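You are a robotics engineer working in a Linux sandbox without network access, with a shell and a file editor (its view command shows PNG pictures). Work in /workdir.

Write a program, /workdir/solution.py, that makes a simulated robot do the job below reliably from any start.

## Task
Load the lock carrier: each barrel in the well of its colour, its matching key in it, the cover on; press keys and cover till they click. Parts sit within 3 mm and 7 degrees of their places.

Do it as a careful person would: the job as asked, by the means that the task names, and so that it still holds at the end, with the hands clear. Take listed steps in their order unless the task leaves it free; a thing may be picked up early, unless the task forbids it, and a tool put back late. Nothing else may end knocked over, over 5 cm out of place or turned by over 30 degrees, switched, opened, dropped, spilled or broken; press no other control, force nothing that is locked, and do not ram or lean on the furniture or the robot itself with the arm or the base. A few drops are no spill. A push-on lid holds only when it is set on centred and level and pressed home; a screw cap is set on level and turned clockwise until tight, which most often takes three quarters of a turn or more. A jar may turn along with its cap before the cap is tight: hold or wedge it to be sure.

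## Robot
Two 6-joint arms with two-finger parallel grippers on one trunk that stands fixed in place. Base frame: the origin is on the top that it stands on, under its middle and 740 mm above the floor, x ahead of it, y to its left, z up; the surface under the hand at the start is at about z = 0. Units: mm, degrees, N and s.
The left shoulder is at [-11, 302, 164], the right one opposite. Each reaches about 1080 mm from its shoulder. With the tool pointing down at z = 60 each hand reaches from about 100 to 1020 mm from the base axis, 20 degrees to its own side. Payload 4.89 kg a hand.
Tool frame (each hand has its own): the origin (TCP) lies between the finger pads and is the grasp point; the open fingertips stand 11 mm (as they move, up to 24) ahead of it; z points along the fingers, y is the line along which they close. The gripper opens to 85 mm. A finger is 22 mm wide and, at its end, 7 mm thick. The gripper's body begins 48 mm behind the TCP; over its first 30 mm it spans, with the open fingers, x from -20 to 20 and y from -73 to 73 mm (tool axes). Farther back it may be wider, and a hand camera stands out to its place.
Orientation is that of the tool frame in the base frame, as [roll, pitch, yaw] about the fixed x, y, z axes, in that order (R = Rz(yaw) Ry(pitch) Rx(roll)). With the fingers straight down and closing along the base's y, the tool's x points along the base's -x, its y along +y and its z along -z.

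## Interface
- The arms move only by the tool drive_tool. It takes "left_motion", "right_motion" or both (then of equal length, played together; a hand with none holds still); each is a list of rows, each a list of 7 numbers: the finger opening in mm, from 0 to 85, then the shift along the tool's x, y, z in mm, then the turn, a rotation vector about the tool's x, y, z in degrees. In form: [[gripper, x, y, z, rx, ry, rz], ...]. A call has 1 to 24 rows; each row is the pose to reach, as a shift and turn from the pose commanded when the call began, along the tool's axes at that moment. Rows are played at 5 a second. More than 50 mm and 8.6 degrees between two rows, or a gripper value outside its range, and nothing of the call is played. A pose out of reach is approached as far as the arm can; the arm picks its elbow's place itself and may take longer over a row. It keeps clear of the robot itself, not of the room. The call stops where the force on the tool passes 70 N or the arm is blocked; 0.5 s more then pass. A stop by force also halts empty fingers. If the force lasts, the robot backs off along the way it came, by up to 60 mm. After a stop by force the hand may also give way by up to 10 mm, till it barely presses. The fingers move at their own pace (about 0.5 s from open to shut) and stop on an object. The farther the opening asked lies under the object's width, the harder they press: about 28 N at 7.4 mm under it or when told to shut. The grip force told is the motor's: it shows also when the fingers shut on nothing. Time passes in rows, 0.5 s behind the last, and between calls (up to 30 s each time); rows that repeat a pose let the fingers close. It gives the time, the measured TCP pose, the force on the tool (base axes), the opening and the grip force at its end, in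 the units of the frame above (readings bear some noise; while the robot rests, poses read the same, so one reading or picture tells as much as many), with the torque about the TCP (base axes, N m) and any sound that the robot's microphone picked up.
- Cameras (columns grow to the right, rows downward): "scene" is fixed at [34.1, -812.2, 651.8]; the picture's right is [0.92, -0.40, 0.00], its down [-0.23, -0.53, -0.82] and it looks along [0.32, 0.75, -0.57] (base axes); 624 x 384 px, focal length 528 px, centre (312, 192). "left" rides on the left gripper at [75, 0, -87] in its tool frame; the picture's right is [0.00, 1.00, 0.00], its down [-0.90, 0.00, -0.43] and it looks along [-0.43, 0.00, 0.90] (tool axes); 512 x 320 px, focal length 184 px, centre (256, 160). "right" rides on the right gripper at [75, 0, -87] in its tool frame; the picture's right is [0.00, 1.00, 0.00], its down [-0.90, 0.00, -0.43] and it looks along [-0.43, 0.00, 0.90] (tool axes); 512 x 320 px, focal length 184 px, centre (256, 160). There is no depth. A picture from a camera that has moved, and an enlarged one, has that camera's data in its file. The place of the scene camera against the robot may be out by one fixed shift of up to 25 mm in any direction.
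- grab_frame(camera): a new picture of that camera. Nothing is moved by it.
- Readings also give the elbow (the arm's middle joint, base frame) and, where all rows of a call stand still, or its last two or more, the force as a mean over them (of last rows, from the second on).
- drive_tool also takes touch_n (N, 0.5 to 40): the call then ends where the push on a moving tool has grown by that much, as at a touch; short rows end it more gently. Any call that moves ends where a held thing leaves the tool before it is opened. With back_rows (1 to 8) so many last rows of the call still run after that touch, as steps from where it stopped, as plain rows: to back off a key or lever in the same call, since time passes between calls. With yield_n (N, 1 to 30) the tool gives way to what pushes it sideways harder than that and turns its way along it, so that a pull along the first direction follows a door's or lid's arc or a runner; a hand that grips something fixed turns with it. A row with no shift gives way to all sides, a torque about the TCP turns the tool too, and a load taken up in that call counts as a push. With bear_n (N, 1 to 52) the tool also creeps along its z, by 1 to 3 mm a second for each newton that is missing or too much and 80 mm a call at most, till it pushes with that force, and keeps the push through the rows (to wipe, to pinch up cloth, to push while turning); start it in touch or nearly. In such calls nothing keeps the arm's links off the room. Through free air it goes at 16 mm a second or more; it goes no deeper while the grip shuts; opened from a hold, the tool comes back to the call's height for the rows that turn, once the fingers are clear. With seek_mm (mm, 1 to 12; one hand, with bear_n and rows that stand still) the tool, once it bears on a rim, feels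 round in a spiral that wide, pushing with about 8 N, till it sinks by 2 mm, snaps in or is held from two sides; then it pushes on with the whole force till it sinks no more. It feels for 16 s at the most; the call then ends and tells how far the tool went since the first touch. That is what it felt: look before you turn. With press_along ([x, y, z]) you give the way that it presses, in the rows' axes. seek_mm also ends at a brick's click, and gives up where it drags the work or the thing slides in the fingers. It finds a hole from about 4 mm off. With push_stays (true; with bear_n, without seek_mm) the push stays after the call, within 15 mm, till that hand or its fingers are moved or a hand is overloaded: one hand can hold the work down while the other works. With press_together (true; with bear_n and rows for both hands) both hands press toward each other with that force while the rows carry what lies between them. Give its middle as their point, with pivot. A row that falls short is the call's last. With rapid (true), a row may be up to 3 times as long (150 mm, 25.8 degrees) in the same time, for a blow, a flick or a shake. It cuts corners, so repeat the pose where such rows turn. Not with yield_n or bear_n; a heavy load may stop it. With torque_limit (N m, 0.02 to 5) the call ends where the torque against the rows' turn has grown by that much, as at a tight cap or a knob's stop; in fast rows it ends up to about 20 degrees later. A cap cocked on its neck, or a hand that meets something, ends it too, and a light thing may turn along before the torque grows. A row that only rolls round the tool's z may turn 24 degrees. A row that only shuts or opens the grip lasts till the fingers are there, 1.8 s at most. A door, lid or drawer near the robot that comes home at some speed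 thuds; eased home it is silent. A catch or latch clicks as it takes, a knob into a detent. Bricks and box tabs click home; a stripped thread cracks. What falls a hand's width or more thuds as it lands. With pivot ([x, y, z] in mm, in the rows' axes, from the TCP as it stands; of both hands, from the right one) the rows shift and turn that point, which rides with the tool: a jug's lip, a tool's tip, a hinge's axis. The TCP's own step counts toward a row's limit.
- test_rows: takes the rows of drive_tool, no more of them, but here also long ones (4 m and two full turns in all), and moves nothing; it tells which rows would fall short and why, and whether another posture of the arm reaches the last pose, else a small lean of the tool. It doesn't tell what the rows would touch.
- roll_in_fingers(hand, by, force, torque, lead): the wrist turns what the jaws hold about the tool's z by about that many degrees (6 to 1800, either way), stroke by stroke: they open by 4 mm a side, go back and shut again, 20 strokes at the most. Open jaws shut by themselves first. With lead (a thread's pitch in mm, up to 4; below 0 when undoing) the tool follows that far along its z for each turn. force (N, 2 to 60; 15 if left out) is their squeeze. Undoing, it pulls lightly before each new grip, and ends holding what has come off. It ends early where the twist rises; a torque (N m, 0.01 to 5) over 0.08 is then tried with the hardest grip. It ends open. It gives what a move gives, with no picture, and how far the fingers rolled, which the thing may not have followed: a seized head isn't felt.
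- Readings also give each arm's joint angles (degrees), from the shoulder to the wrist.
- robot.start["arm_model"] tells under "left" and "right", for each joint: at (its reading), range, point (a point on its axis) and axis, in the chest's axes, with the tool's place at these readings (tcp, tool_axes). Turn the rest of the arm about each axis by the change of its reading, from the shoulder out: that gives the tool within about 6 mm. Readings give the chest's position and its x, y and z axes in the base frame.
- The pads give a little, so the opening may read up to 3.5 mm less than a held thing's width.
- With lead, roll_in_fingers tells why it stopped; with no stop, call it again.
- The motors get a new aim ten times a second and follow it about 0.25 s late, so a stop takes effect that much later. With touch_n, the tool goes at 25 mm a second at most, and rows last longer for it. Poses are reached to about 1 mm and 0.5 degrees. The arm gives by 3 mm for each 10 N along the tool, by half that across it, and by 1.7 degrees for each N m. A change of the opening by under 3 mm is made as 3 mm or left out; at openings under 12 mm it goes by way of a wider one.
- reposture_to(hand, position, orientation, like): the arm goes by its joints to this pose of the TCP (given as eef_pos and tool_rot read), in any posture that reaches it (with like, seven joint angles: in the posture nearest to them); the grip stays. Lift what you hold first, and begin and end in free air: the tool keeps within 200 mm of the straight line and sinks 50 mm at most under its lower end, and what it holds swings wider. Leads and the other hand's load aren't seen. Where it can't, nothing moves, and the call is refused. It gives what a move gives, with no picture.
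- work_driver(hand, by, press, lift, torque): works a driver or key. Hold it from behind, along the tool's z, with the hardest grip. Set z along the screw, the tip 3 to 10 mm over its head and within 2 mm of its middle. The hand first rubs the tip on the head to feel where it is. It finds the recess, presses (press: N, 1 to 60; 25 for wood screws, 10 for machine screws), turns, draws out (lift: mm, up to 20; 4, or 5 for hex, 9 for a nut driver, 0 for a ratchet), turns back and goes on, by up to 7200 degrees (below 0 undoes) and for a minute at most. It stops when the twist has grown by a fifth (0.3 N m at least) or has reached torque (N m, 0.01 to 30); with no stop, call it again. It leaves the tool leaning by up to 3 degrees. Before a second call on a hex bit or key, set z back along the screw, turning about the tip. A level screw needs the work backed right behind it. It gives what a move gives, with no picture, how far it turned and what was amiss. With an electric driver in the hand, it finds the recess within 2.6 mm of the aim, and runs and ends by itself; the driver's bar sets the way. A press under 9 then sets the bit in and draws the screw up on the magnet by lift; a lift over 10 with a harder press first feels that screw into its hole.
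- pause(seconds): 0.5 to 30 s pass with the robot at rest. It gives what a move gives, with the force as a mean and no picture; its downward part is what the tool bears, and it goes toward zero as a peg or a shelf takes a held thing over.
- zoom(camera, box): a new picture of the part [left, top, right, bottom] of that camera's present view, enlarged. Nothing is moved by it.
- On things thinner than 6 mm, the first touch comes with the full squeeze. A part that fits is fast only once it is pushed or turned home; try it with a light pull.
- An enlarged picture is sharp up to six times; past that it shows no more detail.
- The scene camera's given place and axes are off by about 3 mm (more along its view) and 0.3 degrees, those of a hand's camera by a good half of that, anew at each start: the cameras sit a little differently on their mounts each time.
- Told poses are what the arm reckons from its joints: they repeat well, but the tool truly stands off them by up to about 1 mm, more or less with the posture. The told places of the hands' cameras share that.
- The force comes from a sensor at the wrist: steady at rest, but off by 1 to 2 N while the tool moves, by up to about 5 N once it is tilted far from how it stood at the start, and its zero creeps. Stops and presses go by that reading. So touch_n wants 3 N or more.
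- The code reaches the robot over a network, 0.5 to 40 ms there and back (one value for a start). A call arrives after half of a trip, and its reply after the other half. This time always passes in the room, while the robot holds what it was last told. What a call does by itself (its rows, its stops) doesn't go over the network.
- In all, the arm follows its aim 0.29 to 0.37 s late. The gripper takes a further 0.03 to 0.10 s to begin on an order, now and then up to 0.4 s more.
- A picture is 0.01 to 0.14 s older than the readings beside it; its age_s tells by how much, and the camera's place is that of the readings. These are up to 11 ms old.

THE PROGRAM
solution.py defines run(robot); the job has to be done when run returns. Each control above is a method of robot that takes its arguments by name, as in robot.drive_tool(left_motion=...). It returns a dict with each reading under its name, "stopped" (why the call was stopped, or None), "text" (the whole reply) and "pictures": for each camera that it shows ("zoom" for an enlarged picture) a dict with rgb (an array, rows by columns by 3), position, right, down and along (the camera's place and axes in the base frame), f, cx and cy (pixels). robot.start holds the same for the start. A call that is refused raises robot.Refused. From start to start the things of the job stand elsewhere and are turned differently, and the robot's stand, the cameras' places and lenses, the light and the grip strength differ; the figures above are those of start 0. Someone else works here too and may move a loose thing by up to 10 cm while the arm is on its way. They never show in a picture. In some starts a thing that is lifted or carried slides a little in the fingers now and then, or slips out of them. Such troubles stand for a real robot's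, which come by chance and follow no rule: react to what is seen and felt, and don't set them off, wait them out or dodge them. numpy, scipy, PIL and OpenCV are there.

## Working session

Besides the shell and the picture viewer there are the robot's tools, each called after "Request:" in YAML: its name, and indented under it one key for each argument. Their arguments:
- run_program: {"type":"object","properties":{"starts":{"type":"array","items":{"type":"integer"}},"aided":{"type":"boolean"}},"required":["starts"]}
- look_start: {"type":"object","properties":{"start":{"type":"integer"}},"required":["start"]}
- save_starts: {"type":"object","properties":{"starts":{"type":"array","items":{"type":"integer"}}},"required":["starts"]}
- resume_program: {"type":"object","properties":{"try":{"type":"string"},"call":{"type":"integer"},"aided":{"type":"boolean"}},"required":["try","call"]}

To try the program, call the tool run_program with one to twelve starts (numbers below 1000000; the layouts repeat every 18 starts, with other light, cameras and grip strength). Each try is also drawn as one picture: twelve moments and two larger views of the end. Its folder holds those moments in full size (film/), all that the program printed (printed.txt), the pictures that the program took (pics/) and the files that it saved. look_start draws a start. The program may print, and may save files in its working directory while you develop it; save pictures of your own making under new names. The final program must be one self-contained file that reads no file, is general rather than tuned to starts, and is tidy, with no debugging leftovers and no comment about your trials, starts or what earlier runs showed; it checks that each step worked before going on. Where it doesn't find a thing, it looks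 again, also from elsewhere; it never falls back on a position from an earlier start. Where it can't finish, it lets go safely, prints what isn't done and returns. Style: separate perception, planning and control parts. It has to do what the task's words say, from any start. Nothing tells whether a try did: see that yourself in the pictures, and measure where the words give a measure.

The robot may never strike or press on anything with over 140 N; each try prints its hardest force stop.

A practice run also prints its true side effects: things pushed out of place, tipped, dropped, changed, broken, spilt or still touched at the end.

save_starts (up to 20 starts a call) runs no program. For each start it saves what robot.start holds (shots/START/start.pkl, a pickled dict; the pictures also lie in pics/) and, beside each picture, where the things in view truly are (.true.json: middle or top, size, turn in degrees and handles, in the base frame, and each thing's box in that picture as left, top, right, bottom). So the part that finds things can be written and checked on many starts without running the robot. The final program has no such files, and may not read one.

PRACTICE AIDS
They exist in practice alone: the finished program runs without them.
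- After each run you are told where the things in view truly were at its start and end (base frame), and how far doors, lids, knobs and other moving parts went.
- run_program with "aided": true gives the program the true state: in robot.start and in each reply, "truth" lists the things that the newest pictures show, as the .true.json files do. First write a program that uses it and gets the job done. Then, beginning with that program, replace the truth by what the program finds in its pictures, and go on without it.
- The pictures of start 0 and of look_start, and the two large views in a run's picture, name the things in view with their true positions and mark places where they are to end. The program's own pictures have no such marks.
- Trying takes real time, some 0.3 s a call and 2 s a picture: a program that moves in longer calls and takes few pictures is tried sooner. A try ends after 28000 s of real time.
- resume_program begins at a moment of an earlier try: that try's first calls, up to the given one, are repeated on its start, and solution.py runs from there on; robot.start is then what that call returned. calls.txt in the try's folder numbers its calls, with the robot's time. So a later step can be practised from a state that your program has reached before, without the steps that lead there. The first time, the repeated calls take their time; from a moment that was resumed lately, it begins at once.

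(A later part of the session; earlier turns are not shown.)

```bash
cd /workdir && cat src/d_things.py
```

```text
# ======================================================================================
# Perception: the things and where they are
# ======================================================================================

# How a kind of thing can rest, a point in its coloured part, the area (mm2) that this part can show,
# how many mm of picture it takes to find the thing, and where and how widely to look at it in the fingers.
Kind = namedtuple("Kind", "name shape rests anchor patch search_span held_point held_span")
Fit = namedtuple("Fit", "merit pose")

BARRELS = Kind("barrel", BARREL, [BARREL.resting(turn) for turn in (
    np.eye(4), spin(X, 90) @ spin(Z, BARREL_ROLL), spin(X, 90) @ spin(Z, -BARREL_ROLL), spin(X, -90), spin(X, 90),
    spin(X, 180))], (0, 0, 35), (25, 1800), 110, (0, 0, 24), 70)
KEYS = Kind("key", KEY, [KEY.resting(spin(Y, 90))], (0, 0, 14), (25, 1800), 110, (0, 0, 5), 60)
COVERS = Kind("cover", COVER, [COVER.resting(turn) for turn in (np.eye(4), spin(X, 90))], (0, 0, 84), (250, 3500), 330, (0, 0, 84), 110)

KEY_IN_BOARD = shift(0, 0, KEY_SHOULDER)
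ANY_TURNS = np.array([frame(rotation=turn) for turn in Rotation.random(2000, random_state=0).as_matrix()])
FAIR_FIT, SURE_FIT, SEATED_FIT, FINE_FIT = 0.27, 0.45, 0.55, 0.65
# How high over its seat a thing can be and yet have entered it.
ENTERED = 11.0

# How far off a first guess is likely to be, along and about the axes of the base, the seat or the tool.
RESTING_SPREAD = (4, 4, 0.15, 0.2, 0.2, 8)
TUMBLED_SPREAD = (2, 2, 0.7, 6, 6, 6)
SEATED_SPREAD = (0.7, 0.7, 1.5, 0.5, 0.5, 2)
HELD_SPREAD = (0.3, 0.4, 0.4, 0.4, 0.5, 1.5)
SLID_SPREAD = (0.5, 0.4, 1, 0.5, 3, 3)


class Thing:
    """A part that goes into the carrier. Its pose is None while its place is not known."""

    def __init__(self, kind, colour):
        self.kind, self.shape, self.colour = kind, kind.shape, colour
        self.name = "cover" if kind is COVERS else f"{colour} {kind.name}"
        self.pose, self.merit = None, 0.0
        self.seated, self.clicked, self.pushes = False, False, 0

    def forget(self):
        self.pose, self.merit = None, 0.0

    def distance(self, point, pose):
        """How far the thing would be from a point if it were at a pose."""
        return np.linalg.norm(carry(pose, self.shape.skin) - point, axis=1).min()


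def in_socket(thing, pose):
    """Whether a pose is that of a key which stands in the keys' block."""
    return thing.kind is KEYS and lean(pose) < 3 and abs(pose[2, 3] - KEY_SHOULDER) < 1.5


def blocks_of(things):
    return [block.moved(pose) for shape, pose in things for block in shape.blocks]


def surface(solids, points, margin=0.0):
    """The height of the table, or of solids on it that are grown by a margin, under points."""
    heights, slack = np.zeros(points.shape[:-1]), 1.5 * abs(margin)
    for solid in solids:
        near = ((points[..., :2] > solid.low[:2] - slack) & (points[..., :2] < solid.high[:2] + slack)).all(-1)
        heights[near] = np.maximum(heights[near], solid.top(points[near], margin))
    return heights


class Scene:
    """What is known of the table."""

    def __init__(self):
        self.carrier = self.wells = self.board = self.leaflet = None
        self.sockets = {}
        self.things = [Thing(kind, colour) for kind in (BARRELS, KEYS) for colour in COLOURS] + [Thing(COVERS, "maroon")]

    def seats(self, thing):
        """The poses in which a thing is home."""
        if thing.kind is COVERS:
            seat = raised(self.carrier, PLATE_TOP)
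        else:
            above_barrel = (KEYWAY_Y, PLATE_TOP + BARREL_HEIGHT) if thing.kind is KEYS else (0, PLATE_TOP)
            seat = self.carrier @ shift(self.wells[thing.colour], *above_barrel)
        return np.array([seat] if thing.kind is BARRELS else [seat, seat @ spin(Z, 180)])

    def move_carrier(self, pose):
        for thing in self.things:
            if thing.seated:
                thing.pose = pose @ inverse(self.carrier) @ thing.pose
        self.carrier = pose

    def place(self, thing, fit):
        thing.merit, thing.pose = fit
        if in_socket(thing, fit.pose):
            self._note_socket(thing, raised(on_floor(fit.pose), KEY_SHOULDER))

    def _note_socket(self, key, socket):
        """Keep a key's socket. If that was surely elsewhere before, the whole block has been moved."""
        before = self.sockets.get(key.colour)
        if before is not None and key.merit > SURE_FIT:
            socket = min(socket, socket @ spin(Z, 180), key=lambda option: apart(option, before)[1])
            if 8 < apart(socket, before)[0] < 130:
                self.sockets = {colour: socket @ inverse(before) @ pose for colour, pose in self.sockets.items()}
                for other in self.things:
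                    if other is not key and other.pose is not None and in_socket(other, other.pose):
                        other.pose = socket @ inverse(before) @ other.pose
        if key.merit > SURE_FIT or before is None:
            self.sockets[key.colour] = socket

    def seat_near(self, thing, pose):
        """The seat that is nearest to a pose."""
        return min(self.seats(thing), key=lambda seat: apart(seat, pose)[1])

    def sits(self, thing, rise):
        """Whether a thing is in its seat, or no more than so much above it."""
        step = offset(self.seat_near(thing, thing.pose), thing.pose)
        return np.hypot(*step[:2]) < 3 and -3 < step[2] < rise and np.linalg.norm(step[3:]) < 7

    def supports(self):
        """The shapes and poses of what things can rest on, apart from the table."""
        supports = [(CARRIER, self.carrier), (BOARD, self.board)] + [(KEY_SOCKET, pose) for pose in self.sockets.values()]
        return [(shape, pose) for shape, pose in supports if pose is not None]

    def others(self, thing=None):
        """The shapes and poses of the other things."""
        others = [(other.shape, other.pose) for other in self.things if other is not thing] + [(LEAFLET, self.leaflet)]
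        return [(shape, pose) for shape, pose in others if pose is not None]

    def screens(self, thing, pose):
        """The shapes and poses of what can hide a thing at a pose."""
        socket = [(KEY_SOCKET, raised(on_floor(pose), KEY_SHOULDER))] if in_socket(thing, pose) else []
        return self.others(thing) + [(shape, raised(place, -2.0)) for shape, place in self.supports() + socket]

    def solids(self, thing=None):
        """Everything that is in the way, apart from one thing."""
        return blocks_of(self.supports() + self.others(thing))

    def ground(self, points, margin=0.0):
        """The height of the table or of the supports, grown by a margin, under points."""
        return surface(blocks_of(self.supports()), points, margin).round()

    def bears(self, shape, poses):
        """Which poses have their foot on the surface that is there, give or take some mm sideways."""
        points = carry(poses, shape.probes)
        feet = points[..., 2].min(1)
        unsure = (self.board is None) & (np.abs(feet - BOARD_TOP) < 1)
        return unsure | np.any([np.abs(self.ground(points, margin).max(1) - feet) < 2.5 for margin in (-14, -4, 4)], axis=0)

    def admits(self, thing, pose):
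        """Whether a thing can be at a pose without reaching into what it rests on or beside."""
        solids = blocks_of([support for support in self.supports() if support[0] is not KEY_SOCKET or not in_socket(thing, pose)])
        return all(solid.distance(carry(pose, thing.shape.probes)).min() > -2.5 for solid in solids)

    def explains(self, view, pixel, colour, enough):
        """Whether a pixel of a colour shows something that is known well enough."""
        known = [(thing.shape, thing.pose) for thing in self.things if thing.pose is not None
                 and (thing.seated or thing.merit >= enough if thing.colour == colour else not thing.seated)]
        return view.hidden(view.meet([pixel], 0.0), known + ([] if self.leaflet is None else [(LEAFLET, self.leaflet)]), 3.0)[0]

    def fixtures(self, colour):
        """The corners of what has a colour on the carrier: its labels, its lettering and the things that are home."""
        if colour not in self.wells:
            return []
        bodies = [at_height(*label) for label in well_labels(self.wells[colour])]
        bodies += [grid((-105, 105), [-24], (PLATE_TOP + 4, CARRIER_TOP - 4))] if colour == "white" else []
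        return [carry(self.carrier, corners) for corners in bodies] + [
            carry(thing.pose, solid.corners) for thing in self.things if thing.seated and thing.colour == colour
            for solid in thing.shape.solids if solid.paint == "own"]


def refit(view, thing, guess, spread, others=(), pivot=None, alone=True):
    """The fit of a thing near a guess. Its merit, from 0 to 1, goes by the thing's colour and by its edges.

    Where the thing is alone, more of its colour round about counts against the fit.
    """
    pose, support = measure(view, thing.shape, guess, spread, pivot, others=others)
    shown, right, around = own_areas(view, thing.shape, thing.colour, pose)
    return Fit(right / max(shown + alone * max(around - right, 0), 60.0) * (0.2 + 0.8 * support), pose)


def best_fit(view, thing, fits):
    """The fit that is good in itself and explains much of the picture."""
    if not fits:
        return Fit(0.0, None)
    scores = paint_score(view, thing.shape, thing.colour, np.array([fit.pose for fit in fits]))
    return fits[np.argmax([fit.merit * max(score, 1.0) for fit, score in zip(fits, scores)])]


def fit_resting(view, thing, pixels, scene):
    """The best fit of a thing that rests on level ground with its coloured part at one of the pixels."""
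    shape, kind = thing.shape, thing.kind
    rests = [raised(rest, height) for rest in kind.rests for height in (0, BOARD_TOP, PLATE_TOP, KEY_SHOULDER, CARRIER_TOP)]
    guesses = np.concatenate([guesses_at(view, pixel, kind.anchor, rests, 20) for pixel in pixels])
    guesses = [guesses[scene.bears(shape, guesses)]]
    guesses += [guesses_at(view, pixel, kind.anchor, [KEY_IN_BOARD], 20) for pixel in pixels if kind is KEYS]
    guesses = np.concatenate(guesses)
    spread = (6, 6, 0, 0, 0, 6) if kind is COVERS else (3, 3, 0, 0, 0, 9)
    poses = best_guesses(view, shape, thing.colour, guesses, 7, spread)[:2 if kind is COVERS else 4] if len(guesses) else []
    poses = [improve(view, shape, thing.colour, pose, (1, 1, 0, 0, 0, 3), count=None) for pose in poses]
    fits = [refit(view, thing, pose, RESTING_SPREAD, scene.screens(thing, pose)) for pose in [*poses, thing.pose] if pose is not None]
    return best_fit(view, thing, [fit for fit in fits if scene.admits(thing, fit.pose)])


def settle(view, thing, poses, solids):
    """Poses slid along their lines of sight till they touch what is under them."""
    poses, anchors = poses.copy(), carry(poses, [thing.kind.anchor])[:, 0]
    rays = unit(view.position - anchors)
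    for share in (1.0, 0.7, 0.5, 0.0):
        points = carry(poses, thing.shape.probes)
        sunk = (surface(solids, points, -1.0) - points[..., 2]).max(1, keepdims=True)
        poses[:, :3, 3] += sunk * (share * rays / np.maximum(rays[:, 2:], 0.3) if share else Z)
    return poses


def is_propped(shape, pose, solids):
    """Whether a pose is borne by the table and the solids widely enough not to topple."""
    points = carry(pose, shape.points)
    feet = points[np.min([points[:, 2], *(solid.distance(points) for solid in solids)], axis=0) < 3.0, :2].astype(np.float32)
    return (len(feet) > 2 and np.hypot(*np.ptp(feet, axis=0)) > 12
            and cv2.pointPolygonTest(cv2.convexHull(feet), carry(pose, shape.middle)[:2].tolist(), True) > -5)


def fit_tumbled(view, thing, pixels, scene):
    """The best fit of a thing that lies anyhow, as after a fall, with its coloured part at the first pixel."""
    shape, colour, solids = thing.shape, thing.colour, scene.solids(thing)
    guesses = ANY_TURNS.copy()
    guesses[:, :3, 3] = view.meet(pixels[0], 30.0) - carry(guesses, [thing.kind.anchor])[:, 0]
    poses = best_guesses(view, shape, colour, settle(view, thing, guesses, solids), 6, (2, 2, 0, 9, 9, 9))[:4]
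    poses = [improve(view, shape, colour, pose, (1, 1, 0, 4, 4, 4), count=1500) for pose in settle(view, thing, poses, solids)]
    fits = [refit(view, thing, pose, TUMBLED_SPREAD, scene.screens(thing, pose)) for pose in settle(view, thing, np.array(poses), solids)]
    return best_fit(view, thing, [fit for fit in fits if is_propped(shape, fit.pose, solids)])


def recognise(view, thing, pixels, scene):
    """The best fit of a thing whose coloured part is at one of the pixels. Level rests go first."""
    if not pixels:
        return Fit(0.0, None)
    resting = fit_resting(view, thing, pixels, scene)
    if resting.merit > FINE_FIT:
        return resting
    merit, pose = fit_tumbled(view, thing, pixels, scene)
    return Fit(merit - 0.1, pose) if merit - 0.1 > resting.merit else resting


def fit_seated(view, thing, scene):
    """The best fit of a thing in its seat, be it home or not."""
    seat = scene.seats(thing)[0]
    fits = [refit(view, thing, raised(seat, rise), SEATED_SPREAD, scene.screens(thing, seat), seat, False) for rise in (0, 4.5, 9)]
    return max(fits, key=lambda fit: fit.merit - 0.01 * abs(fit.pose[2, 3] - seat[2, 3]))


def fit_held(view, thing, held):
    """The fit of a thing between the fingers, and whether it has slid from where it was held.

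    It is taken to have slid down or swung between the pads only if that fits clearly better.
    """
    guess, pivot = view.tool @ held, view.tool @ shift(0, 0, 15)
    still = refit(view, thing, guess, HELD_SPREAD, pivot=pivot, alone=False)
    if still.merit > FINE_FIT:
        return still, False
    down = unit(-view.tool[2, :3] * (1, 0, 1))
    steps = np.array([np.r_[far * down, 0, swing, twist] for far, swing, twist
                      in grid(np.arange(0, 13, 1.5), range(-90, 91, 5), (-12, 0, 12))])
    guesses = np.array([pivot @ nudge(step) @ inverse(pivot) @ guess for step in steps])
    likely = np.exp(-((steps / (40, 1, 40, 1, 120, 80)) ** 2).sum(1))
    best = np.argsort(-paint_score(view, thing.shape, thing.colour, guesses, 700) * likely)[:6]
    fits = [refit(view, thing, guesses[k], SLID_SPREAD, pivot=pivot, alone=False) for k in best]
    slid = best_fit(view, thing, [Fit(merit - apart(pose, guess)[1] / 200, pose) for merit, pose in fits])
    return (slid, True) if slid.merit > max(1.15 * still.merit + 0.05, 0.4) else (still, False)


def is_gone(view, thing, scene):
    """Whether a view shows that a thing is not where it was."""
    anchor = carry(thing.pose, [thing.kind.anchor])
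    shown, _, around = own_areas(view, thing.shape, thing.colour, thing.pose)
    return (shown * view.scale(anchor[0]) ** 2 > 90 and around < 0.2 * shown
            and not view.hidden(anchor, scene.others(thing), 4.0)[0])


def search_carrier(view, others=()):
    """The carrier's pose in a view that shows most of it, or None."""
    guesses = [guesses_at(view, pixel, (x, y, z), [np.eye(4)], 6)
               for colour in COLOURS[:5] for pixel in view.blobs(colour, CARRIER_TOP, 60, 700)[:4]
               for x in WELL_X for y, z in ((21, CARRIER_TOP), (-36, PLATE_TOP))]
    if not guesses:
        return None
    guesses = np.concatenate(guesses)
    best = guesses[np.argsort(-paint_score(view, CARRIER, None, guesses, 700))[:4]]
    trials = np.array([improve(view, CARRIER, None, pose @ turn, (4, 4, 0, 0, 0, 3), count=2000)
                       for pose in best for turn in (np.eye(4), spin(Z, 180))])
    return follow_carrier(view, trials[paint_score(view, CARRIER, None, trials).argmax()], others)


def follow_carrier(view, guess, others):
    """The carrier's exact pose if it is within a few mm of the guess, or None."""
    spread = (5, 5, 0.5, 0.1, 0.1, 3) if view.eye.calibrated else (5, 5, 3, 0.4, 0.4, 3)
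    pose, support = measure(view, CARRIER, guess, spread, expected=on_floor(guess), reaches=(2.5, 1.2, 0.6), others=others)
    return on_floor(pose) if support > 0.55 else None


def read_wells(view, carrier):
    """The x of each colour's well in the carrier's frame, from the marks beside the wells, or None."""
    likeness = []
    for x in WELL_X:
        rows, columns, seen = view.lookup(carry(carrier, grid(x + np.arange(-9, 10, 3), (-21, 21), [CARRIER_TOP])))
        likeness.append([view.paint(colour)[rows, columns][seen].sum() / max(seen.sum(), 4) for colour in COLOURS])
    wells = np.argmax(likeness, axis=0)
    if len(set(wells)) < len(COLOURS) or np.max(likeness, axis=0).min() < 0.3:
        return None
    return dict(zip(COLOURS, WELL_X[wells]))


def search_board(view, carrier):
    """The pose of the barrels' board in a wide view, or None."""
    places = grid(np.arange(160, 500, 25), np.arange(-400, 401, 25), [0])
    guesses = spread_out(places[np.linalg.norm(places - carrier[:3, 3], axis=1) > 130], range(0, 180, 15))
    pose = best_guesses(view, BOARD, None, guesses, 2, (10, 10, 0, 0, 0, 6))[0]
    pose = measure(view, BOARD, pose, (9, 9, 1, 0.2, 0.2, 4), reaches=(6, 3))[0]
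    area, share = paint_share(view, BOARD, "dark", pose)
    return on_floor(pose) if area > 20000 and share > 0.6 else None


def leaflet_shows(view, pose):
    """Whether the leaflet's foot is seen at a pose; None where too little of that is in view."""
    (area, printed), (_, bare) = (paint_share(view, LEAFLET_FOOT, paint, pose) for paint in ("print", "table"))
    return None if area < 4000 else printed > 0.72 and bare > 0.6


def search_leaflet(view):
    """The leaflet's pose in a wide view, or None."""
    guesses = spread_out(grid(np.arange(340, 620, 14), np.arange(-360, 300, 40), [0]), range(-42, 43, 7))
    pose = best_guesses(view, LEAFLET_FOOT, None, guesses, 3, (6, 25, 0, 0, 0, 3), count=900)[0]
    slid = np.array([pose @ shift(0, y, 0) for y in range(-240, 241, 8)])
    pose = improve(view, LEAFLET_FOOT, None, slid[paint_score(view, LEAFLET_FOOT, None, slid).argmax()],
                   (2, 6, 0, 0, 0, 1), count=None)
    return on_floor(pose) if leaflet_shows(view, pose) else None
```

```bash
cd /workdir && cat src/a_geometry.py src/b_shapes.py
```

```text
"""Load the lock carrier: barrels into their wells, keys into the barrels, the cover on top.

The file has five parts: geometry, the shapes of the things, perception, planning and control,
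followed by the job that ties them together. Lengths are in mm, angles in degrees, forces in N.
A pose is a 4 x 4 matrix in the base frame unless its name says otherwise.
"""
import contextlib
import functools
import itertools
from collections import namedtuple

import cv2
import numpy as np
from scipy import ndimage
from scipy.optimize import least_squares
from scipy.spatial import ConvexHull
from scipy.spatial.transform import Rotation

# ======================================================================================
# Geometry
# ======================================================================================

X, Y, Z = np.eye(3)


def frame(position=(0, 0, 0), rotation=np.eye(3)):
    pose = np.eye(4)
    pose[:3, :3], pose[:3, 3] = rotation, position
    return pose


def shift(x, y, z):
    return frame((x, y, z))


def spin(axis, degrees):
    return frame(rotation=Rotation.from_rotvec(np.radians(degrees) * np.asarray(axis)).as_matrix())


def nudge(step):
    """The pose of a shift followed by a rotation vector (six numbers)."""
    return frame(step[:3], Rotation.from_rotvec(np.radians(step[3:6])).as_matrix())


def inverse(pose):
    return frame(-pose[:3, :3].T @ pose[:3, 3], pose[:3, :3].T)


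def offset(start, end):
    """The six numbers for which start @ nudge(numbers) is end."""
    relative = inverse(start) @ end
    return np.r_[relative[:3, 3], np.degrees(Rotation.from_matrix(relative[:3, :3]).as_rotvec())]


def apart(first, second):
    """The distance and the angle between two poses."""
    step = offset(first, second)
    return np.linalg.norm(step[:3]), np.linalg.norm(step[3:])


def is_near(first, second, distance, angle):
    return np.all(np.array(apart(first, second)) <= (distance, angle))


def carry(pose, points):
    """Points taken from a frame into its parent; a stack of poses gives a stack of points."""
    if pose.ndim == 2:
        return np.asarray(points) @ pose[:3, :3].T + pose[:3, 3]
    return np.asarray(points) @ pose[:, :3, :3].transpose(0, 2, 1) + pose[:, None, :3, 3]


def raised(pose, height):
    return shift(0, 0, height) @ pose


def unit(vectors):
    return vectors / np.maximum(np.linalg.norm(vectors, axis=-1, keepdims=True), 1e-9)


def dot(first, second):
    return (first * second).sum(-1)


def ramp(values, low, high):
    return np.clip((values - low) / (high - low), 0, 1)


def heading(vector):
    return np.degrees(np.arctan2(vector[1], vector[0]))


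def lean(poses):
    """The angle between the z axis of a pose and the upward vertical."""
    return np.degrees(np.arccos(np.clip(poses[..., 2, 2], -1, 1)))


def on_floor(pose):
    """The level pose at z = 0 with the same place and heading."""
    return shift(*pose[:2, 3], 0) @ spin(Z, heading(pose[:3, 0]))


def between(start, end, stride, turn):
    """Poses on the straight way from start (left out) to end, no more than a stride and a turn apart."""
    step, (distance, angle) = offset(start, end), apart(start, end)
    count = int(max(distance / stride, angle / turn)) + 1
    return [start @ nudge(step * k / count) for k in range(1, count + 1)]


def spread_out(places, headings):
    """A level pose for every place and heading."""
    poses = np.tile(np.array([spin(Z, angle) for angle in headings]), (len(places), 1, 1))
    poses[:, :3, 3] = np.repeat(places, len(headings), axis=0)
    return poses


def grid(*axes):
    return np.array(list(itertools.product(*axes)), float)


# ======================================================================================
# Shapes
# ======================================================================================

COLOURS = ("red", "blue", "green", "yellow", "purple", "white")

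BARREL_HEIGHT, SLEEVE_FOOT, KEYWAY_Y = 41.0, 25.0, 8.0
BARREL_ROLL = np.degrees(np.arccos(3.5 / 19.5))
KEY_HEAD, KEY_BLADE = 24.0, 20.0
PLATE_TOP, CARRIER_TOP = 16.0, 34.0
WELL_X = np.arange(-90.0, 91.0, 36.0)
COVER_TOP, HANDLE_TOP = 75.0, 93.0
BOARD_TOP, KEY_SHOULDER, LEAFLET_TOP = 9.0, 30.0, 265.0


class Solid:
    """A convex body."""

    def __init__(self, corners, paint=None):
        self.corners, self.paint = np.asarray(corners, float), paint
        self.hull = ConvexHull(self.corners)
        self.planes = np.unique(self.hull.equations.round(5), axis=0)
        self.low, self.high = self.corners.min(0), self.corners.max(0)

    def moved(self, pose):
        return Solid(carry(pose, self.corners), self.paint)

    def distance(self, points):
        """A lower bound of the distance to the body; negative inside."""
        return (points @ self.planes[:, :3].T + self.planes[:, 3]).max(-1)

    def top(self, points, margin=0.0):
        """The height of the body, grown sideways by the margin, over or under points; 0 beside it."""
        upward = np.where(np.abs(self.planes[:, 2]) < 1e-4, 1e-6, self.planes[:, 2])
        grown = self.planes[:, 3] - margin * np.hypot(*self.planes[:, :2].T)
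        limits = -(points[..., :2] @ self.planes[:, :2].T + grown) / upward
        highest, lowest = limits[..., upward > 0].min(-1), limits[..., upward < 0].max(-1)
        return np.where(highest > lowest, highest, 0.0)

    def hides(self, points, eye, margin=0.0):
        """Which points lie behind the body, grown by the margin, as seen from the eye."""
        at_eye = self.planes[:, :3] @ eye + self.planes[:, 3] - margin
        slope = (points - eye) @ self.planes[:, :3].T
        with np.errstate(divide="ignore", invalid="ignore"):
            crossing = -at_eye / slope
        enters = np.where(slope < 0, crossing, 0).max(-1)
        leaves = np.where(slope >= 0, crossing, 1).min(-1)
        return np.maximum(enters, 0) < np.minimum(leaves, 1)

    def surface(self, spacing):
        """Evenly spread points of the surface, their normals and the area that each stands for."""
        triangles = self.corners[self.hull.simplices]
        sides = triangles[:, 1:] - triangles[:, :1]
        areas = np.linalg.norm(np.cross(sides[:, 0], sides[:, 1]), axis=1) / 2
        count = int(areas.sum() / spacing ** 2) + 1
        index = np.arange(count) + 0.5
        chosen = np.searchsorted(np.cumsum(areas), index * areas.sum() / count)
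        weights = np.outer(index, (0.7548777, 0.5698403)) % 1
        weights = np.where(weights.sum(1, keepdims=True) > 1, 1 - weights, weights)
        points = triangles[chosen, 0] + np.einsum("ij,ijk->ik", weights, sides[chosen])
        return points, self.hull.equations[chosen, :3], np.full(count, areas.sum() / count)

    def edges(self):
        """Each edge as its two ends and the normals of the faces that meet in it."""
        normals = self.hull.equations[:, :3]
        for face, (corners, neighbours) in enumerate(zip(self.hull.simplices, self.hull.neighbors)):
            for k, other in enumerate(neighbours):
                if other > face and normals[face] @ normals[other] < 0.9999:
                    yield (*self.corners[np.delete(corners, k)], normals[face], normals[other])


def box(xs, ys, zs, paint=None):
    return Solid(grid(xs, ys, zs), paint)


def rounded_box(xs, ys, zs, radius, paint):
    ball = unit(grid(*[(-1, -0.4, 0, 0.4, 1)] * 3))
    ball = ball[np.abs(ball).sum(1) > 0.5]
    middles = grid(*[(low + radius, high - radius) for low, high in (xs, ys, zs)])
    return Solid(np.unique((middles[:, None] + radius * ball).reshape(-1, 3).round(4), axis=0), paint)


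def ring(radius, y, sides=32):
    angles = np.arange(sides) * 2 * np.pi / sides
    return np.c_[radius * np.cos(angles), y + radius * np.sin(angles)]


def rectangle(x, y, width, length):
    return np.array([x, y]) + np.array([(-1, -1), (1, -1), (1, 1), (-1, 1)]) * (width / 2, length / 2)


def at_height(outline, z):
    return np.c_[outline, np.full(len(outline), z)]


def prism(outline, low, high, paint=None):
    return Solid(np.r_[at_height(outline, low), at_height(outline, high)], paint)


def skin(solids, spacing):
    """Points all over some solids."""
    return np.concatenate([np.r_[solid.corners, solid.surface(spacing)[0]] for solid in solids])


class Shape:
    """A thing made of convex solids, with flat marks (outline, height, paint) on its upper faces.

    It is kept as painted points of its surface, which serve to find it in a picture, as points
    along its edges, which serve to measure it, and as plain blocks, which the hands keep clear of.
    """

    def __init__(self, solids, marks=(), spacing=2.0, edge_spacing=1.0, outlined=None):
        self.solids = solids
        self.corners = np.concatenate([solid.corners for solid in solids])
        self.middle = (self.corners.min(0) + self.corners.max(0)) / 2
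        self.spacing = spacing
        self.opaque = [solid for solid in solids if solid.paint != "glass"]
        self.blocks = [solid if len(solid.planes) <= 6 else box(*zip(solid.low, solid.high)) for solid in solids]
        self.skin = skin(self.blocks, 3 * spacing)
        self._sample_surface(marks, spacing)
        self._sample_edges(solids if outlined is None else outlined, marks, edge_spacing)
        self.probes = np.r_[self.corners[(grid(*[(-1, 0, 1)] * 3) @ self.corners.T).argmax(1)], self.points[:100]]

    def _buried(self, points, paint=None):
        return np.any([solid.distance(points) < -0.01 for solid in self.solids if paint in (None, solid.paint)], axis=0)

    def _sample_surface(self, marks, spacing):
        samples = [solid.surface(spacing * (1 if solid in self.opaque else 4)) for solid in self.solids]
        points, normals, areas = (np.concatenate(part) for part in zip(*samples))
        paints = np.repeat([solid.paint for solid in self.solids], [len(s[0]) for s in samples]).astype(object)
        for outline, z, paint in marks:
            paints[prism(outline, z - 0.1, z + 0.1).distance(points) < 0] = paint
        bare = ~self._buried(points + 0.3 * normals)
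        order = np.random.default_rng(0).permutation(np.flatnonzero(bare))
        self.points, self.normals, self.areas, self.paints = (a[order] for a in (points, normals, areas, paints))

    def _sample_edges(self, solids, marks, spacing):
        edges = [(*edge, edge[2] @ edge[3] < 0.6, solid.paint) for solid in solids for edge in solid.edges()]
        for outline, z, _ in marks:
            corners = at_height(outline, z)
            edges += [(a, b, Z, Z, True, None) for a, b in zip(corners, np.roll(corners, 1, axis=0))]
        rows = [np.zeros((0, 13))]
        for a, b, first, second, sharp, paint in edges:
            count = max(1, round(np.linalg.norm(b - a) / spacing))
            points = a + np.outer((np.arange(count) + 0.5) / count, b - a)
            lost = self._buried(points + 0.15 * unit(first + second))
            if paint and sharp:
                lost |= self._buried(points + 0.15 * (first - second), paint)
                lost |= self._buried(points + 0.15 * (second - first), paint)
            rows.append(np.c_[points, np.tile(np.r_[unit(b - a), first, second, sharp], (count, 1))][~lost])
        rows = np.concatenate(rows)
        self.edge_points, self.edge_tangents = rows[:, :3], rows[:, 3:6]
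        self.edge_normals, self.edge_sharp = rows[:, 6:12].reshape(-1, 2, 3), rows[:, 12] > 0

    def visible_edges(self, eye):
        """The edge points that show from an eye in the shape's frame: creases and the outline."""
        facing = np.einsum("ijk,ik->ij", self.edge_normals, eye - self.edge_points) > 0
        shown = np.flatnonzero(np.where(self.edge_sharp, facing.any(1), facing[:, 0] != facing[:, 1]))
        for solid in self.opaque:
            shown = shown[~solid.hides(self.edge_points[shown], eye, -0.05)]
        return shown

    def resting(self, rotation):
        """The shape turned like this, with its middle over the origin and its foot at z = 0."""
        middle = carry(rotation, self.middle)
        return shift(-middle[0], -middle[1], -carry(rotation, self.corners)[:, 2].min()) @ rotation


def barrel_shape():
    """Origin in the middle of the foot, the round end with the keyway toward +y."""
    def profile(less):
        return ring(8.5 - less, KEYWAY_Y), np.r_[ring(5 - less / 2, -11.5 + less / 2, 16), rectangle(0, 0, 10 - less, 8)]
    solids = [prism(outline, 0, SLEEVE_FOOT, "brass") for outline in profile(0)]
    solids += [prism(outline, SLEEVE_FOOT, BARREL_HEIGHT, "own") for outline in profile(0.2)]
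    marks = [(ring(6.6, KEYWAY_Y), BARREL_HEIGHT, "brass"), (rectangle(0, KEYWAY_Y, 5.65, 11.1), BARREL_HEIGHT, "hole")]
    return Shape(solids, marks, spacing=1.8)


def key_shape():
    """Origin at the shoulder, the blade toward -z, the flat sides facing along x."""
    blade = np.r_[grid((-1.25, 1.25), (-4, 4), (0, 3 - KEY_BLADE)), grid((-1.25, 1.25), (-1.8, 1.8), [-KEY_BLADE])]
    return Shape([rounded_box((-3.5, 3.5), (-11, 11), (0, KEY_HEAD), 3.0, "own"), Solid(blade, "steel")], spacing=1.4)


def well_labels(x):
    """The outlines and heights of the coloured labels beside a well."""
    return [(rectangle(x, y, 26.1, 5.6), CARRIER_TOP) for y in (-21, 21)] + [(rectangle(x, -36, 26.1, 14.5), PLATE_TOP)]


def carrier_shape():
    """Origin in the middle of the foot, the wells in a row along x, their wide ends toward +y."""
    plate = box((-124.6, 124.6), (-44.8, 44.8), (0, PLATE_TOP), "dark")
    block = box((-113, 113), (-24, 24), (PLATE_TOP, CARRIER_TOP), "dark")
    marks = [(*label, "label") for x in WELL_X for label in well_labels(x)]
    return Shape([plate, block], marks, spacing=3.0, edge_spacing=2.5, outlined=[])


def cover_shape():
    """Origin in the middle of the open rim. Only the handle is opaque."""
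    handle = rounded_box((-35, 35), (-7, 7), (COVER_TOP, HANDLE_TOP), 3.0, "own")
    shell = box((-117, 117), (-28, 28), (0, COVER_TOP), "glass")
    return Shape([handle, shell], spacing=2.5, edge_spacing=1.5, outlined=[handle])


def board_shape():
    """The barrels' board, with its dark mat. Origin in the middle of the foot."""
    mat = (rectangle(0, 0, 180, 240), BOARD_TOP, "dark")
    return Shape([box((-95, 95), (-125, 125), (0, BOARD_TOP), "wood")], [mat], spacing=6.0, edge_spacing=4.0, outlined=[])


def leaflet_sheet(height):
    """The leaflet on its stand, up to a height. Origin in the middle of its front foot, leaning back toward +x."""
    back = height * np.tan(np.radians(30))
    return Solid(np.r_[grid((0, 35), (-210, 210), [0]), grid((back, back + 35), (-210, 210), [height])], "print")


BARREL, KEY, CARRIER, COVER = barrel_shape(), key_shape(), carrier_shape(), cover_shape()
BOARD = board_shape()
LEAFLET = Shape([leaflet_sheet(LEAFLET_TOP)], spacing=10.0, outlined=[])
LEAFLET_FOOT = Shape([leaflet_sheet(35), box((-30, 30), (-260, 260), (-1, 0), "table")], spacing=5.0, outlined=[])
KEY_SOCKET = Shape([box((-22.5, 22.5), (-28.5, 28.5), (-KEY_SHOULDER, 0), "wood"),
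                    box((-33, 33), (-39, 39), (-KEY_SHOULDER, BOARD_TOP - KEY_SHOULDER), "wood")], spacing=8.0, outlined=[])


def fingertip(opening):
    """How far the fingertips stand ahead of the TCP."""
    return np.sqrt(57.0 ** 2 - (opening / 2 - 5.5) ** 2) - 32.4


def finger_solids(opening):
    """The fingers and their links in the tool frame."""
    tip, half = fingertip(opening), opening / 2
    pad = grid((-11, 11), (half, half + 7.5), (tip - 38, tip))
    back = grid((-7.5, 7.5), (half + 7, half + 13), (tip - 38, tip - 5))
    link = np.r_[grid((-14, 14), (half + 1, half + 20), [tip - 37]), grid((-17, 17), [half + 32], [tip - 47]),
                 grid((-20, 20), (8, 69), [-80])]
    return [Solid(corners * (1, side, 1)) for corners in (pad, back, link) for side in (1, -1)]


PALM = box((-20, 20), (-42, 42), (-98, -47))
HAND_BODY = [PALM, prism(ring(38, 0, 12), -215, -96), box((-56, -28), (-18, 18), (-124, -80)),
             box((-14, 14), (-14, 14), (-14, 14)).moved(shift(81, 0, -99) @ spin(Y, -25.5)),
             Solid(np.r_[grid([36], (-7, 7), (-127, -112)), grid([72], (-7, 7), (-112, -97))])]
```

```bash
cd /workdir && cat src/e_arm.py src/g_hand.py
```

```text
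# ======================================================================================
# Planning: the arms
# ======================================================================================

UPPER_ARM, FOREARM, WRIST_LINK, WRIST_OFFSET, TOOL_LENGTH = 425.0, 392.2, 100.0, 134.0, 242.0
HAND_RODS = [((0, 0, -200), (0, 0, -110), 40), ((0, -40, -60), (0, 40, -60), 35),
             ((0, -25, 5), (0, 25, 5), 22), ((50, 0, -115), (81, 0, -99), 20)]
TRUNK = [(np.array([0, 0, 0.0]), np.array([0, 0, 110.0]), 34), (np.array([-15, 0, 120.0]), np.array([-190, 0, 760.0]), 14)]
BENCH = box((690, 1500), (-1500, 1500), (0, 600))
# How far an arm keeps from the rest of the robot, by choice and at the least, and how far its load does.
AMPLE_LEEWAY, LEAST_LEEWAY, LOAD_LEEWAY = 32.0, 15.0, 22.0
CRUISING_HEIGHTS = (92, 125, 170, 230, 290)
SIDESTEPS = [(0, 0, 0), (50, 0, 0), (35, -35, 0), (35, 35, 0), (0, -50, 0), (0, 50, 0), (90, 0, 0)]
OUTWARD = np.array([0, 0.6, -1.0, -0.4, 0, 0])
DOWN = spin(Y, 180)


class Linkage:
    """The kinematics of an arm with its elbow up. All methods take and give stacks.

    The six angles (radians) are the heading of the arm, the shoulder, the elbow, the wrist's bend
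    in the arm's plane, its bend out of that plane and its roll.
    """

    def __init__(self, model, chest):
        self.base = np.add(model["point"][0], chest)
        self.inward = -np.sign(self.base[1])
        heading_range, shoulder, _, elbow, bend, _, roll = model["range"]
        limits = np.array([heading_range, shoulder, elbow, bend, (-72, 72), roll]) + (3, -3)
        self.low, self.high = np.radians(limits).T

    @staticmethod
    def _plane(angle):
        ahead = np.stack([np.cos(angle), np.sin(angle), np.zeros_like(angle)], -1)
        return ahead, np.cross(Z, ahead)

    def angles(self, tools):
        """The angles that reach tool poses, and whether they are within the joints' ranges."""
        forward = tools[:, :3, 2]
        wrist = tools[:, :3, 3] - TOOL_LENGTH * forward - self.base
        aside = self.inward * WRIST_OFFSET / np.maximum(np.hypot(wrist[:, 0], wrist[:, 1]), WRIST_OFFSET)
        turn = np.arctan2(wrist[:, 1], wrist[:, 0]) - np.arcsin(aside)
        ahead, across = self._plane(turn)
        link = unit(np.cross(forward, across))
        out, up = dot(wrist - WRIST_LINK * link, ahead), (wrist - WRIST_LINK * link)[:, 2]
        cosine = (out ** 2 + up ** 2 - UPPER_ARM ** 2 - FOREARM ** 2) / (2 * UPPER_ARM * FOREARM)
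        elbow = np.arccos(np.clip(cosine, -1, 1))
        shoulder = np.arctan2(out, up) - np.arctan2(FOREARM * np.sin(elbow), UPPER_ARM + FOREARM * np.cos(elbow))
        bend = shoulder + elbow + np.arctan2(link[:, 2], dot(link, ahead))
        roll = np.arctan2(dot(np.cross(-link, tools[:, :3, 0]), forward), dot(-link, tools[:, :3, 0]))
        angles = np.stack([turn, shoulder, elbow, bend, np.arcsin(np.clip(dot(forward, across), -1, 1)), roll], -1)
        within = ((angles > self.low) & (angles < self.high)).all(-1)
        return angles, within & (cosine < 0.96) & (np.abs(aside) < 0.9)

    def _chain(self, angles):
        turn, shoulder, elbow, bend, swing, roll = angles.T[..., None]
        ahead, across = self._plane(turn[:, 0])
        at_elbow = self.base + UPPER_ARM * (np.sin(shoulder) * ahead + np.cos(shoulder) * Z)
        at_wrist = at_elbow + FOREARM * (np.sin(shoulder + elbow) * ahead + np.cos(shoulder + elbow) * Z)
        link = np.cos(bend - shoulder - elbow) * ahead + np.sin(bend - shoulder - elbow) * Z
        forward = np.cos(swing) * np.cross(across, link) + np.sin(swing) * across
        sideways = -np.cos(roll) * link - np.sin(roll) * np.cross(forward, link)
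        return at_elbow, at_wrist, self.inward * WRIST_OFFSET * across, link, forward, sideways

    def tools(self, angles):
        _, at_wrist, aside, link, forward, sideways = self._chain(angles)
        tools = np.tile(np.eye(4), (len(angles), 1, 1))
        tools[:, :3, 0], tools[:, :3, 1], tools[:, :3, 2] = sideways, np.cross(forward, sideways), forward
        tools[:, :3, 3] = at_wrist + aside + WRIST_LINK * link + TOOL_LENGTH * forward
        return tools

    def resting(self):
        """The tool pose, high up, at which the arm is least in the way of the other."""
        return self.tools(np.radians([[35 * self.inward, -12, 40, 58, 0, 0]]))[0]

    def rods(self, angles):
        """Rods (from, to, radius) for the foot, the shoulder, the upper arm, the forearm, the wrist and the hand."""
        at_elbow, at_wrist, aside, link, forward, _ = self._chain(angles)
        base, centre = np.broadcast_to(self.base, aside.shape), at_wrist + aside + WRIST_LINK * link
        tools = self.tools(angles)
        return [(base * (1, 1, 0), base, 70), (base, base + 1.1 * aside, 66), (base + aside, at_elbow + aside, 54),
                (at_elbow, at_wrist, 44), (at_wrist, at_wrist + aside, 46), (at_wrist + aside - 25 * link, centre, 44),
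                (centre - 25 * forward, centre + 60 * forward, 44),
                *[(*carry(tools, ends).transpose(1, 0, 2), radius) for *ends, radius in HAND_RODS]]


def rod_gap(points, rod):
    """The least distance from each stack of points to a rod."""
    start, end, radius = rod
    along, relative = (end - start)[..., None, :], points - start[..., None, :]
    share = np.clip(dot(relative, along) / dot(along, along), 0, 1)
    return np.linalg.norm(relative - share[..., None] * along, axis=-1).min(-1) - radius


@functools.lru_cache(None)
def hand_skin(opening):
    fingers = finger_solids(opening)
    return np.r_[skin(fingers[:4], 5.0), skin(fingers[4:] + HAND_BODY, 13.0)]


class Room:
    """The space that an arm has: between the things, the trunk and the other arm."""

    def __init__(self, linkage, solids, other_arm):
        self.linkage, self.solids, self.rods = linkage, solids + [BENCH], TRUNK + other_arm

    def _gaps(self, points, solids, far):
        low, high = points.min(1), points.max(1)
        gaps = np.full((len(points), len(solids)), far)
        for k, solid in enumerate(solids):
            near = ((low < solid.high + far) & (high > solid.low - far)).all(1)
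            if near.any():
                gaps[near, k] = np.minimum(solid.distance(points[near]).min(1), far)
        return gaps

    def gaps(self, poses, points, far=20.0):
        """For each pose: how near the points that ride on it come to each solid, up to so far."""
        return self._gaps(carry(poses, points), self.solids, far)

    def leeway(self, tools):
        """How far the arm stays from the rest of the robot at tool poses; -inf where it can't be."""
        angles, within = self.linkage.angles(tools)
        rods, gaps = self.linkage.rods(angles[within]), []
        for k, (start, end, radius) in enumerate(rods[2:], 2):
            points = start[:, None] + np.linspace(0, 1, 12 if k < 4 else 4)[:, None] * (end - start)[:, None]
            gaps += [rod_gap(points, rod) - radius for rod in self.rods + (rods[:3] if k > 3 else [])]
            if 2 < k < 7:
                nearest = np.minimum(self._gaps(points, self.solids, radius + 21.0).min(1), points[..., 2].min(1))
                gaps.append(np.where(nearest > radius + 20, np.inf, -np.inf))
        leeway = np.full(len(tools), -np.inf)
        leeway[within] = np.min(gaps, axis=0)
        return leeway

    def spares_robot(self, tools, load):
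        """Whether a load's points keep off the robot along tool poses, or at least come no nearer than at the first."""
        if load is None:
            return True
        rods = self.linkage.rods(self.linkage.angles(tools)[0])
        gaps = np.min([rod_gap(carry(tools, load), rod) for rod in self.rods + rods[:4]], axis=0)
        return gaps.min() > min(LOAD_LEEWAY, gaps[0] - 2)

    def passes(self, tools, points, margin):
        """Which tool poses keep the points off the solids and the table."""
        return (self.gaps(tools, points).min(1) > margin) & (carry(tools, points)[..., 2].min(1) > margin)

    def lift(self, start, opening, load):
        """Tool poses that lift a load to the lowest cruising height, with a step aside if the robot is over it; or None."""
        for step in SIDESTEPS:
            aside = frame(step) @ start
            top = hoisted(aside, swept(load), CRUISING_HEIGHTS[0])
            way = np.array([start, *between(start, aside, 15, 9), *between(aside, top, 30, 9)])
            if self.spares_robot(way, load) and (not any(step) or (
                    self.leeway(way).min() > LEAST_LEEWAY and self.passes(way[1:], np.r_[hand_skin(round(opening)), load], 4.0).all())):
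                return [start, aside, top]
        return None

    def routes(self, start, goal, opening, load=None):
        """Lists of tool poses that lead up from start, across and down to goal; the roomy and low ones first."""
        points = hand_skin(round(opening)) if load is None else np.r_[hand_skin(round(opening)), swept(load)]
        tight = []
        for height in CRUISING_HEIGHTS:
            hoists = np.array([hoisted(pose, points, height) for pose in (start, goal)])
            ends, reached = self.linkage.angles(hoists)
            lowest, leeway_at_start = self.gaps(hoists, points).min(), self.leeway(hoists)[0]
            rise, fall = [start, *between(start, hoists[0], 30, 9)], between(hoists[1], goal, 30, 9)
            if not reached[1] or lowest < 1.5 or not self.spares_robot(np.array(rise + fall), load):
                continue
            for bulge in (0.0, 0.3, 0.6):
                share = np.linspace(0, 1, int(np.abs(ends[1] - ends[0]).max() / 0.04) + 3)[1:, None]
                across = self.linkage.tools(ends[0] + share * (ends[1] - ends[0]) + bulge * np.sin(np.pi * share) * OUTWARD)
                leeway = self.leeway(across[1:]).min()
                if (leeway > min(LEAST_LEEWAY, leeway_at_start - 2) and self.passes(across, points, min(15.0, lowest - 1)).all()
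                        and self.spares_robot(np.array([start, *across]), load)):
                    if leeway > AMPLE_LEEWAY:
                        yield [hoists[0], *across, goal]
                    else:
                        tight.append([hoists[0], *across, goal])
        yield from tight


def hoisted(tool, points, height):
    """The tool raised, if need be, till none of its points is below a height."""
    return raised(tool, max(0.0, height - carry(tool, points)[:, 2].min()))


def load_points(shape, held):
    """Points of a held thing in the tool frame."""
    return carry(held, shape.skin[::3])


def swept(load):
    """Points of the space that a load takes even if it swings between the pads."""
    return np.concatenate([carry(spin(Y, angle), load) for angle in (-45, 0, 45)])


# ======================================================================================
# Control: the hands
# ======================================================================================

class Trouble(Exception):
    """A step did not work out."""


class OutOfReach(Trouble):
    """An arm cannot get to where it should."""


class HemmedIn(Trouble):
    """No hand can take a thing where it is."""


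@contextlib.contextmanager
def blamed_on(hand, tool):
    """If what follows does not work out, the planner is to shun this pose of the hand."""
    try:
        yield
    except Trouble as trouble:
        hand.failures += [tool] * (2 if isinstance(trouble, OutOfReach) else 1)
        raise


class Hand:
    """An arm with its gripper and its camera.

    While it has a load, gripped is that thing's pose in the tool frame as it was taken, and held as it was last seen.
    """

    def __init__(self, robot, side):
        self.robot, self.side = robot, side
        self.linkage = Linkage(robot.start["arm_model"][side], robot.start["chest position"])
        self.clicks, self.working, self.failures = 0, True, []
        self.load = self.gripped = self.held = None
        self._read(robot.start)
        self.aim, self.opening = self.tool, 85.0
        self.eye = Eye(robot.start["pictures"][side], self.tool)
        self.rest = self.linkage.resting()

    def _read(self, reply):
        turn = Rotation.from_euler("xyz", reply[f"{self.side}_tool_rot"], degrees=True)
        self.tool = frame(reply[f"{self.side}_eef_pos"], turn.as_matrix())
        self.width = reply[f"{self.side}_gripper_width"]
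        self.clicks += any(word in str(reply.get("heard")) for word in ("snap", "click"))

    def _rows(self, poses):
        """Poses as rows, their rotation vectors running on without a jump."""
        rows, turn = [], np.zeros(3)
        for pose in poses:
            step = offset(self.aim, pose)
            turn = min(step[3:], step[3:] - 360 * unit(step[3:]), key=lambda option: np.linalg.norm(option - turn))
            rows.append([float(self.opening), *step[:3].tolist(), *turn.tolist()])
        return {f"{self.side}_motion": rows}

    def _drive(self, poses, **options):
        """One call. Gives why it was stopped, or None."""
        try:
            reply = self.robot.drive_tool(**self._rows(poses), **options)
        except self.robot.Refused as refusal:
            raise Trouble(f"the {self.side} arm refused a move: {refusal}") from refusal
        self._read(reply)
        lag = offset(poses[-1], self.tool)
        followed = not reply["stopped"] and np.abs(lag).max() < 1.5
        self.aim = poses[-1] @ nudge(0.4 * lag) if followed else self.tool
        return reply["stopped"]

    def can_follow(self, poses, lead_in=()):
        """Whether the robot itself finds a way within reach, with a few poses that come before it."""
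        picked = np.unique(np.linspace(0, len(poses) - 1, 24 - len(lead_in)).round().astype(int))
        try:
            return "fall short" not in self.robot.test_rows(**self._rows([*lead_in, *(poses[k] for k in picked)]))["text"]
        except self.robot.Refused:
            return True

    def choose(self, routes, lead_in=()):
        """The first of some routes that is within reach."""
        for route in itertools.islice(routes, 8):
            if self.can_follow(route, lead_in):
                return route
        raise OutOfReach(f"the {self.side} arm finds no way")

    def follow(self, waypoints, pace=1.0):
        """Move through free air."""
        fine = [self.aim]
        for waypoint in waypoints:
            fine += between(fine[-1], waypoint, 8 * pace, 1.3 * pace)
        poses = [self.aim]
        for pose, following in zip(fine[1:], fine[2:]):
            if not is_near(poses[-1], following, 44 * pace, 7 * pace):
                poses.append(pose)
        poses = poses[1:] + [fine[-1]] * 3
        while poses:
            count = next((k for k, pose in enumerate(poses[:24]) if apart(self.aim, pose)[1] > 105), min(len(poses), 24))
            stopped = self._drive(poses[:count])
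            if stopped:
                raise Trouble(f"the {self.side} arm {stopped}")
            if not is_near(self.tool, poses[count - 1], 12, 5):
                raise Trouble(f"the {self.side} arm fell short")
            poses = poses[count:]

    def feel(self, goal):
        """Move straight and slowly. Gives whether something was touched on the way."""
        poses = between(self.aim, goal, 4.0, 2.0)
        return any(self._drive(poses[first:first + 24], touch_n=4.0) for first in range(0, len(poses), 24))

    def press(self, force, **options):
        """Push straight down with a force."""
        downward = self.aim[:3, :3].T @ -Z
        self._drive([self.aim] * 6, bear_n=force, press_along=downward.tolist(), **options)

    def grip(self, opening):
        self.opening = opening
        self._drive([self.aim] * 3)

    def _see(self, picture):
        view = View(self.eye, picture, self.width)
        self.tool = view.tool
        return view

    def overview(self, balance=False):
        """The camera's whole picture."""
        picture = self.robot.grab_frame(camera=self.side)["pictures"][self.side]
        if balance:
            self.eye.balance(picture)
        return self._see(picture)

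    def view(self, point, span):
        """A picture enlarged about a point, so that its height covers about so many mm there."""
        local = carry(inverse(self.tool @ self.eye.mount), point)
        local[2] = max(local[2], 30.0)
        size = np.clip(round(span * self.eye.focal / local[2] / 5), 11, 64) * np.array([8, 5])
        corner = np.clip(np.round((PICTURE_SIZE - size) / 2 + self.eye.focal * local[:2] / local[2]), 0, PICTURE_SIZE - size)
        reply = self.robot.zoom(camera=self.side, box=[int(edge) for edge in (*corner, *(corner + size))])
        return self._see(reply["pictures"]["zoom"])


class Crew:
    """Both hands. One works while the other rests."""

    def __init__(self, robot, scene):
        self.hands = [Hand(robot, side) for side in ("left", "right")]
        self.planner = Planner(scene, self.hands)

    def rise(self):
        """Lift the hands above everything on the table, before any of it is known."""
        for hand in self.hands:
            hand.follow([hoisted(hand.tool, hand_skin(85), LEAFLET_TOP + 50)])

    def by_readiness(self):
        return sorted(self.hands, key=lambda hand: not hand.working)

    def park(self, hand):
        if hand.working:
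            self._go(hand, hand.rest, hand.opening)
            hand.working = False

    def travel(self, hand, goal, opening):
        """Bring a hand over the things to a pose."""
        for other in self.hands:
            if other is not hand:
                self.park(other)
        hand.working = True
        self._go(hand, goal, opening)

    def _go(self, hand, goal, opening):
        load = None if hand.load is None else load_points(hand.load.shape, hand.held)
        room = self.planner.room(hand, hand.load, as_it_is=True)
        way = hand.choose(room.routes(hand.tool, goal, max(hand.width, opening), load))
        hand.opening = opening
        hand.follow(way)
```

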